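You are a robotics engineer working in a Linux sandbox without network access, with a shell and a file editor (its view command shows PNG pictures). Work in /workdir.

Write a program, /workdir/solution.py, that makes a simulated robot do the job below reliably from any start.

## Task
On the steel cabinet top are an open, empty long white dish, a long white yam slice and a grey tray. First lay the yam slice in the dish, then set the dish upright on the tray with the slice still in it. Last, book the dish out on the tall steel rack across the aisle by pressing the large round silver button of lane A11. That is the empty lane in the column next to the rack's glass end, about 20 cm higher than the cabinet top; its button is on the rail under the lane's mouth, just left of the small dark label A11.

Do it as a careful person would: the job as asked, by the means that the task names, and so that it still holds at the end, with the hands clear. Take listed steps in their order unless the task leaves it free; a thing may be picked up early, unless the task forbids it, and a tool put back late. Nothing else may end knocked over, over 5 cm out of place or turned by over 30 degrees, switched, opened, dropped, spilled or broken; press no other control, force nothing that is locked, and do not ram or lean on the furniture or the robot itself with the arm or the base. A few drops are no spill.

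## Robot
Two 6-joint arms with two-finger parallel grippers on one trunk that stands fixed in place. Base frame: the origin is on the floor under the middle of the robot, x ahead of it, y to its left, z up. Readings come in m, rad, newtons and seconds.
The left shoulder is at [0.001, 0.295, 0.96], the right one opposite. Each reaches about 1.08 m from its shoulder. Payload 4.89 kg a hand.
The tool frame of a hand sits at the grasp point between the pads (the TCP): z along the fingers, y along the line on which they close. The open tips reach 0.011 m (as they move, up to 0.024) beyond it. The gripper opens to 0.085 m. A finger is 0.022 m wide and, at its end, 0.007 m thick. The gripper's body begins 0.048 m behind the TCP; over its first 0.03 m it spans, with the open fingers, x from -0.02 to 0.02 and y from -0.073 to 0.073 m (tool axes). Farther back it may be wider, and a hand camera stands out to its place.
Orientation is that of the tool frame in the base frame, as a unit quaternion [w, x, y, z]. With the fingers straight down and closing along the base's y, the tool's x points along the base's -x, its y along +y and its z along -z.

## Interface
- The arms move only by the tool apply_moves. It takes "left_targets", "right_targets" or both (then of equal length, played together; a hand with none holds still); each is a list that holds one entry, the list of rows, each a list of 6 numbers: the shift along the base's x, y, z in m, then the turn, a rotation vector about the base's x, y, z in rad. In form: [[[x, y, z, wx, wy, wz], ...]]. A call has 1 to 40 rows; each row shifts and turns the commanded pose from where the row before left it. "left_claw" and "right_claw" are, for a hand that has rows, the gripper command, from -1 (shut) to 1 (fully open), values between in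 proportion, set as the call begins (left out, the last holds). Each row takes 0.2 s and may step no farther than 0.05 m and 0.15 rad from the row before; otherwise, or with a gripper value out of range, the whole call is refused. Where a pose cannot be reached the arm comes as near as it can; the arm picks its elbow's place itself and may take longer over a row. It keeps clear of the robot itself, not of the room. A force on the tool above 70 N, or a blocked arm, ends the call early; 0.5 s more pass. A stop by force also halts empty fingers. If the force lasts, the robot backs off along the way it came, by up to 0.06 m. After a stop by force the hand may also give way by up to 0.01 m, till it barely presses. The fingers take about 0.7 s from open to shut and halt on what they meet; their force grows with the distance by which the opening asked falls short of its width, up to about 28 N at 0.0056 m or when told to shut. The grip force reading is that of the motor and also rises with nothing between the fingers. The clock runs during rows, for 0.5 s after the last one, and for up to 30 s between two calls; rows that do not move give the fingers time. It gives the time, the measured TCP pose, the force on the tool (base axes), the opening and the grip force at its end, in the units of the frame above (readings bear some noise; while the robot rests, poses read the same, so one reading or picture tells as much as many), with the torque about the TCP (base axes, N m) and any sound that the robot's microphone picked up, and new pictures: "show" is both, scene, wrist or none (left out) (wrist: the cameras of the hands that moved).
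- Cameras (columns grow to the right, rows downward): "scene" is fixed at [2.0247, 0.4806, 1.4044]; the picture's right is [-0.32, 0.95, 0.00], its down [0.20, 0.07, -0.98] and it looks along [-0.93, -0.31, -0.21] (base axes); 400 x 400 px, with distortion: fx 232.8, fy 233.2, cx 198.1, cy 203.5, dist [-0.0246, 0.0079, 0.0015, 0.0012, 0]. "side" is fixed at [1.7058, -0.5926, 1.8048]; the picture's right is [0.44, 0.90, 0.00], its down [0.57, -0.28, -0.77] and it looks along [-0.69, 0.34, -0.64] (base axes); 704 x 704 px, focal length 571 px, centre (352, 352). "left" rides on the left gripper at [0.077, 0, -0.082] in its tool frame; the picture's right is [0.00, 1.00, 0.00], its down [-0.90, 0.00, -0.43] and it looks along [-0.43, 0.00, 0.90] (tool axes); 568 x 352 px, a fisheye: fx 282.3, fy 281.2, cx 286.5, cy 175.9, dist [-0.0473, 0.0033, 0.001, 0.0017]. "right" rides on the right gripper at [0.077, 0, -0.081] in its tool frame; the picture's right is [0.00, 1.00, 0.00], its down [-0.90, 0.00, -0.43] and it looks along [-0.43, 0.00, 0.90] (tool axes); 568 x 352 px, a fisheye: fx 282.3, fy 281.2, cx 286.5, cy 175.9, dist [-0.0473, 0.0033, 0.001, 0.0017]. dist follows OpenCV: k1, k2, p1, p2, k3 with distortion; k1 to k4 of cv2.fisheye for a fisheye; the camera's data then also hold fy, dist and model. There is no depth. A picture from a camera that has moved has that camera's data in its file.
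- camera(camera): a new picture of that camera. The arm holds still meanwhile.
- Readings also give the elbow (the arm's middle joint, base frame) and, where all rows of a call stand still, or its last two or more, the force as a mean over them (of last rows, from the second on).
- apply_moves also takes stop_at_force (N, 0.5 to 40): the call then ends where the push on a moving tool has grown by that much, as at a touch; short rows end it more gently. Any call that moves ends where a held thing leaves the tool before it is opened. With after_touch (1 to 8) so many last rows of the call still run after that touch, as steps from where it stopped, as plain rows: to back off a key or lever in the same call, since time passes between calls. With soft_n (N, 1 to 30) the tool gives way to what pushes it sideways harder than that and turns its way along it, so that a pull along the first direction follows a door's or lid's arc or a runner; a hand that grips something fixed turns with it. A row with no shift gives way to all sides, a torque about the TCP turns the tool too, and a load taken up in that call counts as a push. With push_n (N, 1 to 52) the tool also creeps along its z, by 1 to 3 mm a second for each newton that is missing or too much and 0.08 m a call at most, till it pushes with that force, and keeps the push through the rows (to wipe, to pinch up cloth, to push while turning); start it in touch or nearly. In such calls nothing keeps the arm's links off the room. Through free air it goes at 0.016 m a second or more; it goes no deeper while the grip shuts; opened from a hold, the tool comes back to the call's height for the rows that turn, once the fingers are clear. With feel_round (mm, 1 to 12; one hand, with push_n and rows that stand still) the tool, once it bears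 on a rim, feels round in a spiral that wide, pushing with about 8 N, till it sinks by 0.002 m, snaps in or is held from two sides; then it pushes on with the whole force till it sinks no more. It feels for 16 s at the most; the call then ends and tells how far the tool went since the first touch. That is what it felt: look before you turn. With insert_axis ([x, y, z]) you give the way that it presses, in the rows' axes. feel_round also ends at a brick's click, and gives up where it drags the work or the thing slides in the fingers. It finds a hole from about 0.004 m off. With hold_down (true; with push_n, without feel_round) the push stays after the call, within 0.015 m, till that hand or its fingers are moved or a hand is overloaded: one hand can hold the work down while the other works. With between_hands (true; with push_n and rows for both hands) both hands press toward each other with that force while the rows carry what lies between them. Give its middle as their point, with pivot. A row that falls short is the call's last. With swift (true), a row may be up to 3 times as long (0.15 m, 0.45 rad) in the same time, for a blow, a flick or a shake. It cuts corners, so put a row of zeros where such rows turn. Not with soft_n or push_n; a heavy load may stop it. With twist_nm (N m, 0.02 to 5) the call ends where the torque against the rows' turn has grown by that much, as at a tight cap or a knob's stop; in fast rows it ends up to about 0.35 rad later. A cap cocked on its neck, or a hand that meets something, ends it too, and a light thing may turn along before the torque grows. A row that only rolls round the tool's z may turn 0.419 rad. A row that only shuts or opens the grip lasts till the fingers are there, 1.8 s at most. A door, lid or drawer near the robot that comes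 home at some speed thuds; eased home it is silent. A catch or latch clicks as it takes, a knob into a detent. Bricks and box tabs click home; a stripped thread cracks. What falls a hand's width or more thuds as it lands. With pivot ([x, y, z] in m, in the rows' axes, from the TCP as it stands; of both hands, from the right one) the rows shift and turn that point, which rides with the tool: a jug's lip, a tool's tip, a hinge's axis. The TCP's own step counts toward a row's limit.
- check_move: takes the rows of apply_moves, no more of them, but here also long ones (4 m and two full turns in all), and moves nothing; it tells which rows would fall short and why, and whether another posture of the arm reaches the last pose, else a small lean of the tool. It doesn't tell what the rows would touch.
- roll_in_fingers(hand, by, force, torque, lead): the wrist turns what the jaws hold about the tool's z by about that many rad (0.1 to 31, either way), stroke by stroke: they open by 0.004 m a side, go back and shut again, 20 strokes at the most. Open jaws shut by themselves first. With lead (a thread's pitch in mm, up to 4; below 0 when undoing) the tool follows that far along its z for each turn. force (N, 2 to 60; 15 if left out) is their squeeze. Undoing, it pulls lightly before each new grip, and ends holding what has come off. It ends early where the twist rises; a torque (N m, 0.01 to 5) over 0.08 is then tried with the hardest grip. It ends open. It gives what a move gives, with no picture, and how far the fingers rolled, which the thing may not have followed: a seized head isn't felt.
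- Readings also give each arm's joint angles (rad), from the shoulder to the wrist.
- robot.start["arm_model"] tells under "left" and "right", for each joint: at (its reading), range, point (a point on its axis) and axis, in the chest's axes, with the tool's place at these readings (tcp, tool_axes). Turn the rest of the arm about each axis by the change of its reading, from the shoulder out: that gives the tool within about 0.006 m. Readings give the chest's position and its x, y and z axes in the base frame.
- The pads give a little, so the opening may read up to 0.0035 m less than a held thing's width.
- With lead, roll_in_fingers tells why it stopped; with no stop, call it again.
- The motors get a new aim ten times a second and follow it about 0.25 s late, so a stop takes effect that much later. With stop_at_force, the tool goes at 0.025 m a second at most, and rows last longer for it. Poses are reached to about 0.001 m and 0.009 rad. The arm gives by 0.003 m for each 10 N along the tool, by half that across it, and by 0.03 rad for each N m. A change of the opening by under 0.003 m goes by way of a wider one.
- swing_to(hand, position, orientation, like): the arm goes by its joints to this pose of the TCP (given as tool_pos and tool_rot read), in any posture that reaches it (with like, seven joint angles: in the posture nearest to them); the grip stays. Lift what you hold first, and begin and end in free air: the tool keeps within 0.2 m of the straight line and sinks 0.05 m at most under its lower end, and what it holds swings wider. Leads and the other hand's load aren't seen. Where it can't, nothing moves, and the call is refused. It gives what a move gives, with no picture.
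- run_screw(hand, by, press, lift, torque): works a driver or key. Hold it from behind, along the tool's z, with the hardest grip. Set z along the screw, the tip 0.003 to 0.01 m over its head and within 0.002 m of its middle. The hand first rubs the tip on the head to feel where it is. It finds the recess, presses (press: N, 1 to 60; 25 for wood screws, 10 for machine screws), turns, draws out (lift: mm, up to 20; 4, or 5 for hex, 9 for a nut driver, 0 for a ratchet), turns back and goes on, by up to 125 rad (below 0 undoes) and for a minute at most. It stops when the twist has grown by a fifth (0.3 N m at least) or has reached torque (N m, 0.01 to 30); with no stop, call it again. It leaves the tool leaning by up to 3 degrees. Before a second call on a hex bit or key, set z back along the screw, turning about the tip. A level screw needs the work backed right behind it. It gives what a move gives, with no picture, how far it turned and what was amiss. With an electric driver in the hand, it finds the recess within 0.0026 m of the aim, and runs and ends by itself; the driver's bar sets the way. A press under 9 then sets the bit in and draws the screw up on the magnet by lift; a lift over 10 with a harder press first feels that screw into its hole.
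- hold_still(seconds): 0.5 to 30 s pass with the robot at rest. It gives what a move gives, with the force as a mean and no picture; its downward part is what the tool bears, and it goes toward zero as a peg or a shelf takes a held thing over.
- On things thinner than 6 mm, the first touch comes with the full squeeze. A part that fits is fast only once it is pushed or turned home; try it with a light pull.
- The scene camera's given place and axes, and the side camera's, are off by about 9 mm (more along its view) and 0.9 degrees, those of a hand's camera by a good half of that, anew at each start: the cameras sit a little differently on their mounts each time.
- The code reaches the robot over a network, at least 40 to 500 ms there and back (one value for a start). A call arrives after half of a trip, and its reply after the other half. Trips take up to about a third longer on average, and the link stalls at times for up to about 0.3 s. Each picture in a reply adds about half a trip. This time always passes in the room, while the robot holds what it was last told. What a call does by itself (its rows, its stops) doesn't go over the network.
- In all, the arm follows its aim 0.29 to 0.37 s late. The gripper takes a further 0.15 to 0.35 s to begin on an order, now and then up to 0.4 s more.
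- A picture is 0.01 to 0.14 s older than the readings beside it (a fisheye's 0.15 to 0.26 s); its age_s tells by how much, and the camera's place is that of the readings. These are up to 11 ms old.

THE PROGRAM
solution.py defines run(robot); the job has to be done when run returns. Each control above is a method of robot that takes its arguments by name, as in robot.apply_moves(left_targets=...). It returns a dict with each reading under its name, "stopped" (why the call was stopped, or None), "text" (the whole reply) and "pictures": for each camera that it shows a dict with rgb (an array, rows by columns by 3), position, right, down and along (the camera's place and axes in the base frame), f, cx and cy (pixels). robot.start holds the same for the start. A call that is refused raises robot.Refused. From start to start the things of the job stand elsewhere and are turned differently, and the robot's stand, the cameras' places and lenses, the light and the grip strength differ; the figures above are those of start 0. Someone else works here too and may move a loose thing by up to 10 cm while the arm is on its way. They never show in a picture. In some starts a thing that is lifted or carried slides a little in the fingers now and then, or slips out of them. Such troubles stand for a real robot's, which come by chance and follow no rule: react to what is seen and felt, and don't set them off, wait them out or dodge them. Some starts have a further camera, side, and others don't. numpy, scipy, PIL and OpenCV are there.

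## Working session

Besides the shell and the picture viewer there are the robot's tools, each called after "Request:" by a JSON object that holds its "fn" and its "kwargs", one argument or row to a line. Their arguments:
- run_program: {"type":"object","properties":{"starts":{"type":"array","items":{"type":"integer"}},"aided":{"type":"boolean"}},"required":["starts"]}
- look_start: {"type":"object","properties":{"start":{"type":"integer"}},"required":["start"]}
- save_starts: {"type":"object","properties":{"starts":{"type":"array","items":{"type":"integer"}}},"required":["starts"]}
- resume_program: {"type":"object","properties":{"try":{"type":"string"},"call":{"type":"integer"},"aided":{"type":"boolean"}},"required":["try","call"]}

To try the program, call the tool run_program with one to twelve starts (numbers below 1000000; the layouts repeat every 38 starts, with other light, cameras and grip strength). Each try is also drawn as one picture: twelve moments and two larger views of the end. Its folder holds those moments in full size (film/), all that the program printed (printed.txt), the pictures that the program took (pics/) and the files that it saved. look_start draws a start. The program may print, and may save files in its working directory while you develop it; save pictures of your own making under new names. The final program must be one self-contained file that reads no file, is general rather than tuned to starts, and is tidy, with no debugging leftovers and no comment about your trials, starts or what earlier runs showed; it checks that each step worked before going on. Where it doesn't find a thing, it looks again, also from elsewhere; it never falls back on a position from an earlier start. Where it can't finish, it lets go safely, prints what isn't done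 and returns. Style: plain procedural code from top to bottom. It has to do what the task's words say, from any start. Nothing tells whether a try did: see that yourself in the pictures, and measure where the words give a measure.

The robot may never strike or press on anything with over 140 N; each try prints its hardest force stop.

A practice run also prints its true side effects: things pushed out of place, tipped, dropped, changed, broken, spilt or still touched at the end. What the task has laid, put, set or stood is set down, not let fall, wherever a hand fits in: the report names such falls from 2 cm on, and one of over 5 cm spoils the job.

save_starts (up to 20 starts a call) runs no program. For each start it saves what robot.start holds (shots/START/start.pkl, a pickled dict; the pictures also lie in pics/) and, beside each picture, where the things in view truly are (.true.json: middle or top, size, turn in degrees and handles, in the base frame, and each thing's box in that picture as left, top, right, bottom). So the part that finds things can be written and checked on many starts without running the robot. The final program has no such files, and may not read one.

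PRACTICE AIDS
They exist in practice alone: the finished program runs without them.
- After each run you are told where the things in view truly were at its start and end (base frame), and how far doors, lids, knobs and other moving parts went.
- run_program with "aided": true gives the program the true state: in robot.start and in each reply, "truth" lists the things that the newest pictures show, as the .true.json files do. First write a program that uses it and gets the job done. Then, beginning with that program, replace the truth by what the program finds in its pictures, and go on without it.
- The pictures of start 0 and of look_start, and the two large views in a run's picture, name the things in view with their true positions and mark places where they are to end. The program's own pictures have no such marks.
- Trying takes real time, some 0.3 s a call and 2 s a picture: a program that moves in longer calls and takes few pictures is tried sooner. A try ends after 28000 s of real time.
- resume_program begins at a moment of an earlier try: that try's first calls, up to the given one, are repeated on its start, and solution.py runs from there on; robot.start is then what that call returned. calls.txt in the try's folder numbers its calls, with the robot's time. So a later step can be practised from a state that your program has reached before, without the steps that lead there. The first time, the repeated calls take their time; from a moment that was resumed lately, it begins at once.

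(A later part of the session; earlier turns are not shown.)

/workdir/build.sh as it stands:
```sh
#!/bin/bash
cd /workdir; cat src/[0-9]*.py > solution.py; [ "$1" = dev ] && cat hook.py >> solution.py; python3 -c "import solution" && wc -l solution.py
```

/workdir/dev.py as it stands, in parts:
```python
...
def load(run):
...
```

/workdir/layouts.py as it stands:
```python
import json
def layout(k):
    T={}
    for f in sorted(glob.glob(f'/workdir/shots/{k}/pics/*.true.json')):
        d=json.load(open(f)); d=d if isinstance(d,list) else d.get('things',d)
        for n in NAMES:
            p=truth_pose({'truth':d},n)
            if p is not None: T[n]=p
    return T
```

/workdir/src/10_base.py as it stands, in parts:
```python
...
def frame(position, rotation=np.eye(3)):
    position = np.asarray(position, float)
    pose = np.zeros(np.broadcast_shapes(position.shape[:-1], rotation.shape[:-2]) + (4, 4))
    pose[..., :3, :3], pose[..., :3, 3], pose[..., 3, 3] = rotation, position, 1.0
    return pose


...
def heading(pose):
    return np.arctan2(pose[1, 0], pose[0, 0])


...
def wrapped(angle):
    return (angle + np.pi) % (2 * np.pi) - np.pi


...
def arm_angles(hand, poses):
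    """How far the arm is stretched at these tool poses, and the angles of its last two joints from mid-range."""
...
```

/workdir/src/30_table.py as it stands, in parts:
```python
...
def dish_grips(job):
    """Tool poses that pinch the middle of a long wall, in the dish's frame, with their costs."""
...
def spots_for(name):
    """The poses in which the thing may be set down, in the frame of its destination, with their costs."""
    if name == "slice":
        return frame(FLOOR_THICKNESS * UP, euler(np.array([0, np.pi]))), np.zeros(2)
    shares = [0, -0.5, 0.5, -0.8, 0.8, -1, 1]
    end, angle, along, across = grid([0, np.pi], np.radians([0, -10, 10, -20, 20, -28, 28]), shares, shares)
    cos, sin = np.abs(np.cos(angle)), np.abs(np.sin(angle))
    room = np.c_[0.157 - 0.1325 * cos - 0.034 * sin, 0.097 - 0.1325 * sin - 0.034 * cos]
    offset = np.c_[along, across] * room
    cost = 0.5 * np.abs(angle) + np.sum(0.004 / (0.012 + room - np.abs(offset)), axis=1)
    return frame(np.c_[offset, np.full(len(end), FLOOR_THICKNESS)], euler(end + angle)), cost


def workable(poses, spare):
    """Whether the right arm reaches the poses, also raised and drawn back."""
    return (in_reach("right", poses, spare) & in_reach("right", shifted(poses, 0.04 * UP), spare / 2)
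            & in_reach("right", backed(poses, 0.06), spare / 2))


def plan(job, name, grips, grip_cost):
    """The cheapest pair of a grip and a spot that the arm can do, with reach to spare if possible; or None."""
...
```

```bash
cd /workdir && ls runs/018_start390/pics | tr '\n' ' '; cat > t.py <<'E'
exec(open('dev.py').read()); exec(open('layouts.py').read())
F=sorted(f for f in glob.glob('runs/018_start390/pics/*right*.png'))
ims=[cv2.putText(cv2.imread(f),os.path.basename(f),(5,20),0,0.6,(0,0,255),2) for f in F]
sel=ims[6:22]; sel+= [sel[0]*0]*(16-len(sel))
cv2.imwrite('v/a.png',cv2.resize(np.vstack([np.hstack(sel[i:i+4]) for i in range(0,16,4)]),None,fx=0.7,fy=0.7,interpolation=cv2.INTER_AREA))
for k in range(38):
    job=layout(k); job['held']=None; job['slice']=job['dish']@frame([0,0,0.004]); G,C=dish_grips(job); q=plan(job,'dish',G,C)
    off=q[1][:2,3]*1000
    if np.abs(off).max()>20:
        sp=arm_angles('right',job['tray']@q[1]@q[0])[0]
        S,_=spots_for('dish'); S=S[np.abs(S[:,:2,3]).max(axis=1)<1e-6]
        P=job['tray']@S@G[:,None]; ok=workable(P,0.0)
        print(k,off.round(),'span %.3f'%sp,'centre: min span %.3f'%arm_angles('right',P)[0].min(),'workable',ok.any())
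E
python3 t.py
```

```text
000_left.json 000_left.png 000_right.json 000_right.png 000_scene.json 000_scene.png 000_side.json 000_side.png 003_right.json 003_right.png 007_right.json 007_right.png 010_right.json 010_right.png 014_right.json 014_right.png 018_right.json 018_right.png 022_right.json 022_right.png 026_right.json 026_right.png 029_right.json 029_right.png 042_right.json 042_right.png 045_right.json 045_right.png 049_right.json 049_right.png 058_right.json 058_right.png 061_right.json 061_right.png 069_right.json 069_right.png 080_right.json 080_right.png 083_right.json 083_right.png 087_right.json 087_right.png 096_right.json 096_right.png 102_right.json 102_right.png 105_right.json 105_right.png 109_right.json 109_right.png 117_right.json 117_right.png 119_right.json 119_right.png 123_right.json 123_right.png 132_right.json 132_right.png 136_right.json 136_right.png 141_left.json 141_left.png 145_left.json 145_left.png 148_left.json 148_left.png 152_left.json 152_left.png 156_left.json 156_left.png 159_left.json 159_left.png 162_left.json 162_left.png 1 [  0. -32.] span 0.754 centre: min span 0.733 workable True
2 [  0. -32.] span 0.781 centre: min span 0.700 workable True
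5 [  0. -32.] span 0.786 centre: min span 0.763 workable True
9 [ 0. 32.] span 0.777 centre: min span 0.731 workable True
12 [  0. -50.] span 0.781 centre: min span 0.782 workable True
14 [ 0. 32.] span 0.768 centre: min span 0.725 workable True
15 [ 0. 32.] span 0.759 centre: min span 0.739 workable True
16 [ 0. 32.] span 0.782 centre: min span 0.747 workable True
19 [  0. -32.] span 0.773 centre: min span 0.694 workable True
20 [ 12. -50.] span 0.802 centre: min span 0.794 workable True
21 [ 0. 32.] span 0.775 centre: min span 0.726 workable True
25 [  0. -32.] span 0.784 centre: min span 0.761 workable True
27 [12. 32.] span 0.779 centre: min span 0.702 workable True
30 [  0. -32.] span 0.784 centre: min span 0.735 workable True
33 [ 0. 32.] span 0.784 centre: min span 0.746 workable True
35 [  0. -32.] span 0.783 centre: min span 0.725 workable True
```

View /workdir/v/a.png

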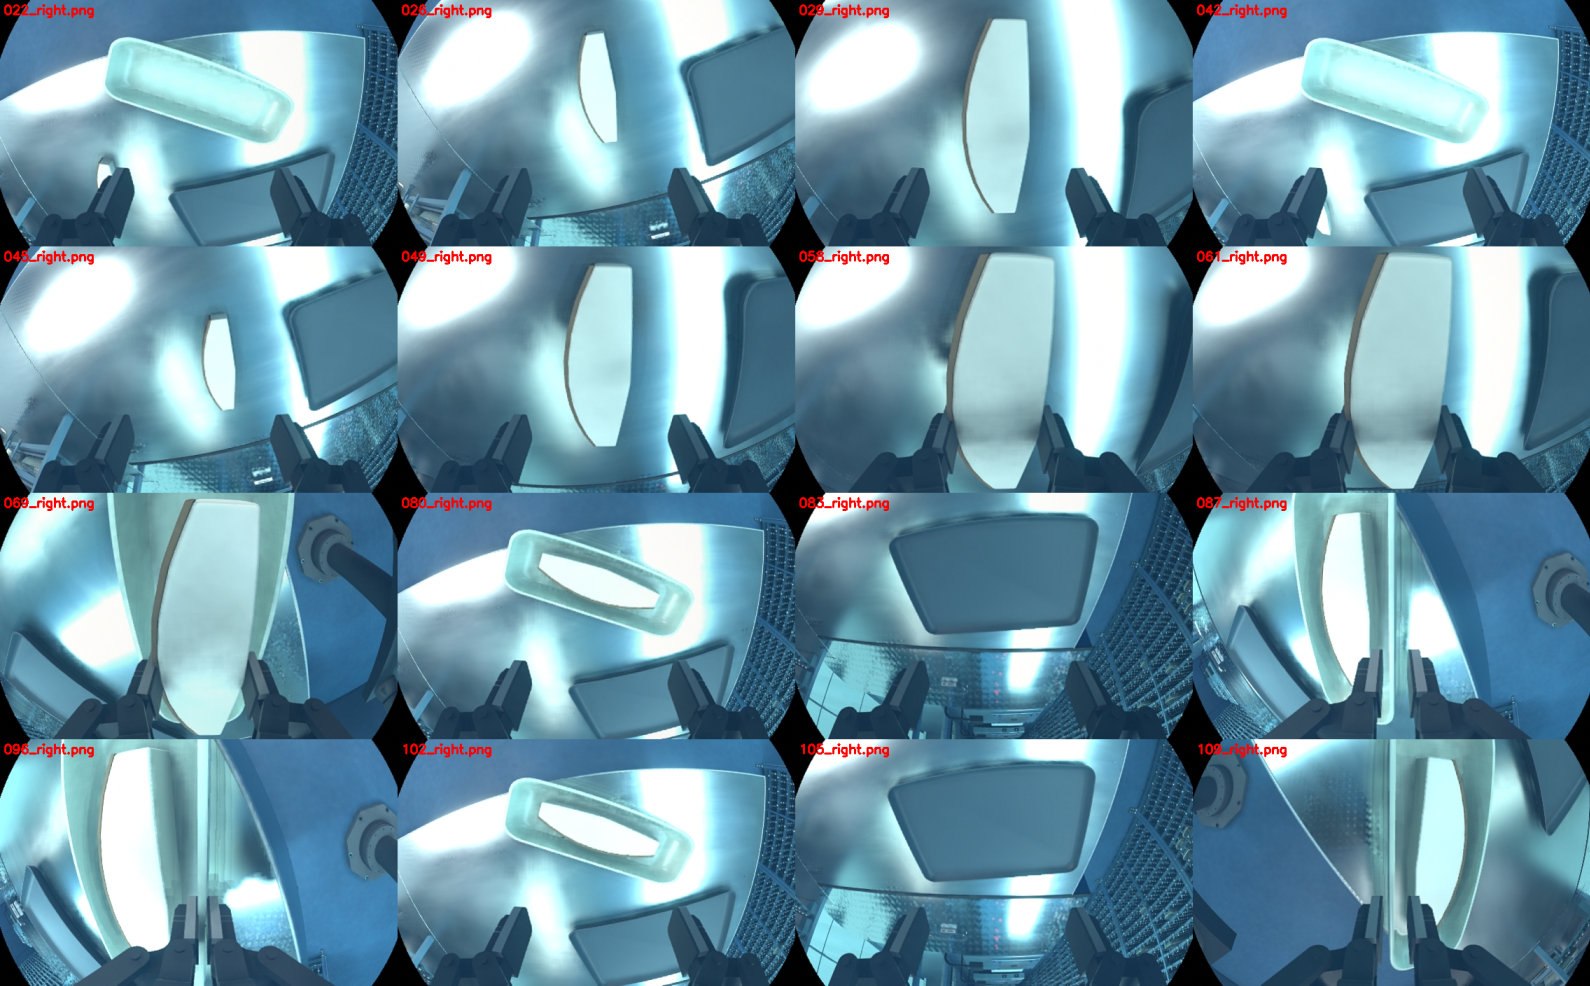

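```bash
cd /workdir && python3 - <<'E'
import cv2,numpy as np
ims=[cv2.resize(cv2.imread(f'runs/018_start390/pics/{n}_right.png'),None,fx=1.35,fy=1.35,interpolation=cv2.INTER_CUBIC) for n in ('087','096','109','117')]
cv2.imwrite('v/a.png',np.vstack([np.hstack(ims[:2]),np.hstack(ims[2:])]))
E
for n in 087 096 109 117; do python3 -c "
import json; d=json.load(open('runs/018_start390/pics/${n}_right.json')); print({k:d[k] for k in d if k in ('position','along')})"; done; sed -n '85,99p' runs/018_start390/calls.txt | tr '\n' ';'
```

```text
{'position': [0.5348, -0.5308, 1.1131], 'along': [0.4481, 0.254, -0.8572]}
{'position': [0.5575, -0.5408, 1.0567], 'along': [0.4437, 0.2521, -0.86]}
{'position': [0.6134, -0.3993, 1.1123], 'along': [0.0495, -0.5121, -0.8575]}
{'position': [0.6292, -0.4058, 1.0561], 'along': [0.0505, -0.5084, -0.8596]}
85 154.1 s apply_moves;86 155.2 s check_move;87 160.9 s apply_moves;88 162.3 s apply_moves;89 162.8 s check_move;90 164.0 s apply_moves;91 165.4 s apply_moves;92 165.6 s check_move;93 168.8 s apply_moves;94 170.6 s apply_moves;95 172.0 s apply_moves;96 174.2 s apply_moves;97 175.6 s apply_moves;98 176.4 s check_move;99 181.4 s apply_moves;
```

View /workdir/v/a.png

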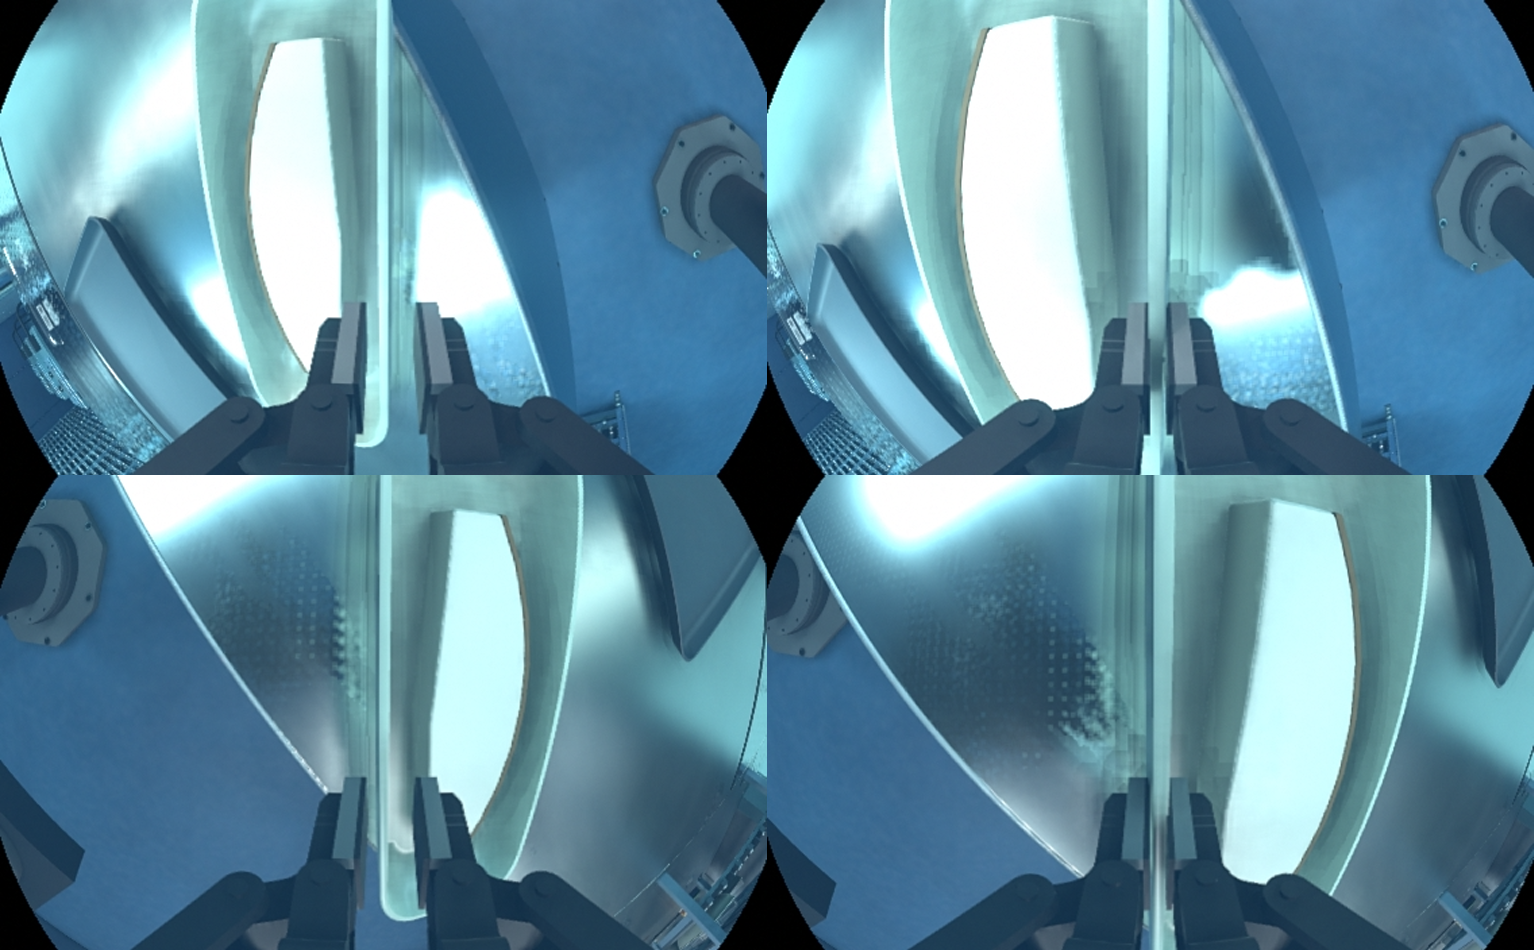

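```bash
cd /workdir && cat > t.py <<'E'
exec(open('dev.py').read()); exec(open('layouts.py').read())
src=open('src/30_table.py').read()
Ls=[layout(k) for k in range(38)]
for w in (0,4,8):
    s=src.replace("shares = [0, -0.5, 0.5, -0.8, 0.8, -1, 1]","shares = np.linspace(-1, 1, 9)").replace("np.sum(0.004 / (0.012 + room - np.abs(offset)), axis=1)","np.sum(%d * np.abs(offset) + 0.004 / (0.012 + room - np.abs(offset)), axis=1)"%w)
    exec(s); out=[]
    for k in range(38):
        job=dict(Ls[k]); job['held']=None; job['slice']=job['dish']@frame([0,0,0.004]); G,C=dish_grips(job); q=plan(job,'dish',G,C)
        off=np.linalg.norm(q[1][:2,3])*1000; sp=arm_angles('right',job['tray']@q[1]@q[0])[0]
        if off>5 or sp>0.785: out.append('%d:%.0fmm/p%.0f/a%.0f/%.0f'%(k,off,abs(np.degrees(np.arcsin(q[0][0,2]/0.951))),abs(np.degrees(wrapped(2*heading(q[1]))/2)),sp*1000))
    print(w,' '.join(out))
E
python3 t.py
```

```text
0 0:20mm/p34/a0/784 1:16mm/p0/a0/770 2:17mm/p17/a0/778 4:32mm/p8/a0/781 5:32mm/p0/a0/786 9:32mm/p0/a0/777 12:47mm/p0/a0/784 13:16mm/p0/a0/770 14:16mm/p0/a0/782 15:16mm/p0/a0/774 16:32mm/p0/a0/782 17:10mm/p25/a10/796 18:6mm/p8/a0/780 19:17mm/p0/a0/779 20:63mm/p0/a0/791 21:32mm/p0/a0/775 24:10mm/p34/a10/801 25:32mm/p25/a0/779 27:34mm/p8/a0/779 29:20mm/p25/a0/783 30:32mm/p0/a0/784 33:32mm/p0/a0/784 35:32mm/p0/a0/780
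4 0:6mm/p34/a0/793 2:0mm/p17/a0/788 5:32mm/p0/a0/786 9:32mm/p0/a0/777 12:47mm/p0/a0/784 14:16mm/p0/a0/782 15:0mm/p0/a0/789 16:32mm/p0/a0/782 17:0mm/p25/a20/790 18:6mm/p8/a0/780 19:16mm/p0/a0/784 20:63mm/p0/a0/791 21:16mm/p0/a0/789 24:10mm/p34/a10/801 25:0mm/p25/a0/801 29:6mm/p25/a0/791 30:32mm/p0/a0/784 33:32mm/p0/a0/784 35:16mm/p8/a0/780
8 0:0mm/p34/a0/799 2:0mm/p17/a0/788 5:16mm/p0/a0/801 9:0mm/p8/a0/794 12:32mm/p0/a0/799 14:0mm/p0/a0/796 15:0mm/p0/a0/789 16:16mm/p0/a0/797 17:0mm/p25/a20/790 18:0mm/p8/a0/786 20:63mm/p0/a0/791 21:0mm/p8/a0/790 24:0mm/p34/a20/799 25:0mm/p25/a0/801 29:0mm/p25/a0/797 30:0mm/p8/a0/801 33:16mm/p0/a0/799 35:0mm/p8/a0/793
```

```bash
cd /workdir && python3 - <<'E'
p='src/30_table.py'; s=open(p).read()
def rep(a,b):
    global s
    assert s.count(a)==1,(s.count(a),a); s=s.replace(a,b)
rep("shares = [0, -0.5, 0.5, -0.8, 0.8, -1, 1]","shares = [0, -0.25, 0.25, -0.5, 0.5, -0.8, 0.8, -1, 1]")
rep("np.sum(0.004 / (0.012 + room - np.abs(offset)), axis=1)","np.sum(8 * np.abs(offset) + 0.004 / (0.012 + room - np.abs(offset)), axis=1)")
open(p,'w').write(s)
E
./build.sh && md5sum solution.py && awk 'length>120' solution.py | wc -l
```

```text
1044 solution.py
6397908baeb5e40311bc1e23639127cb  solution.py
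0
```

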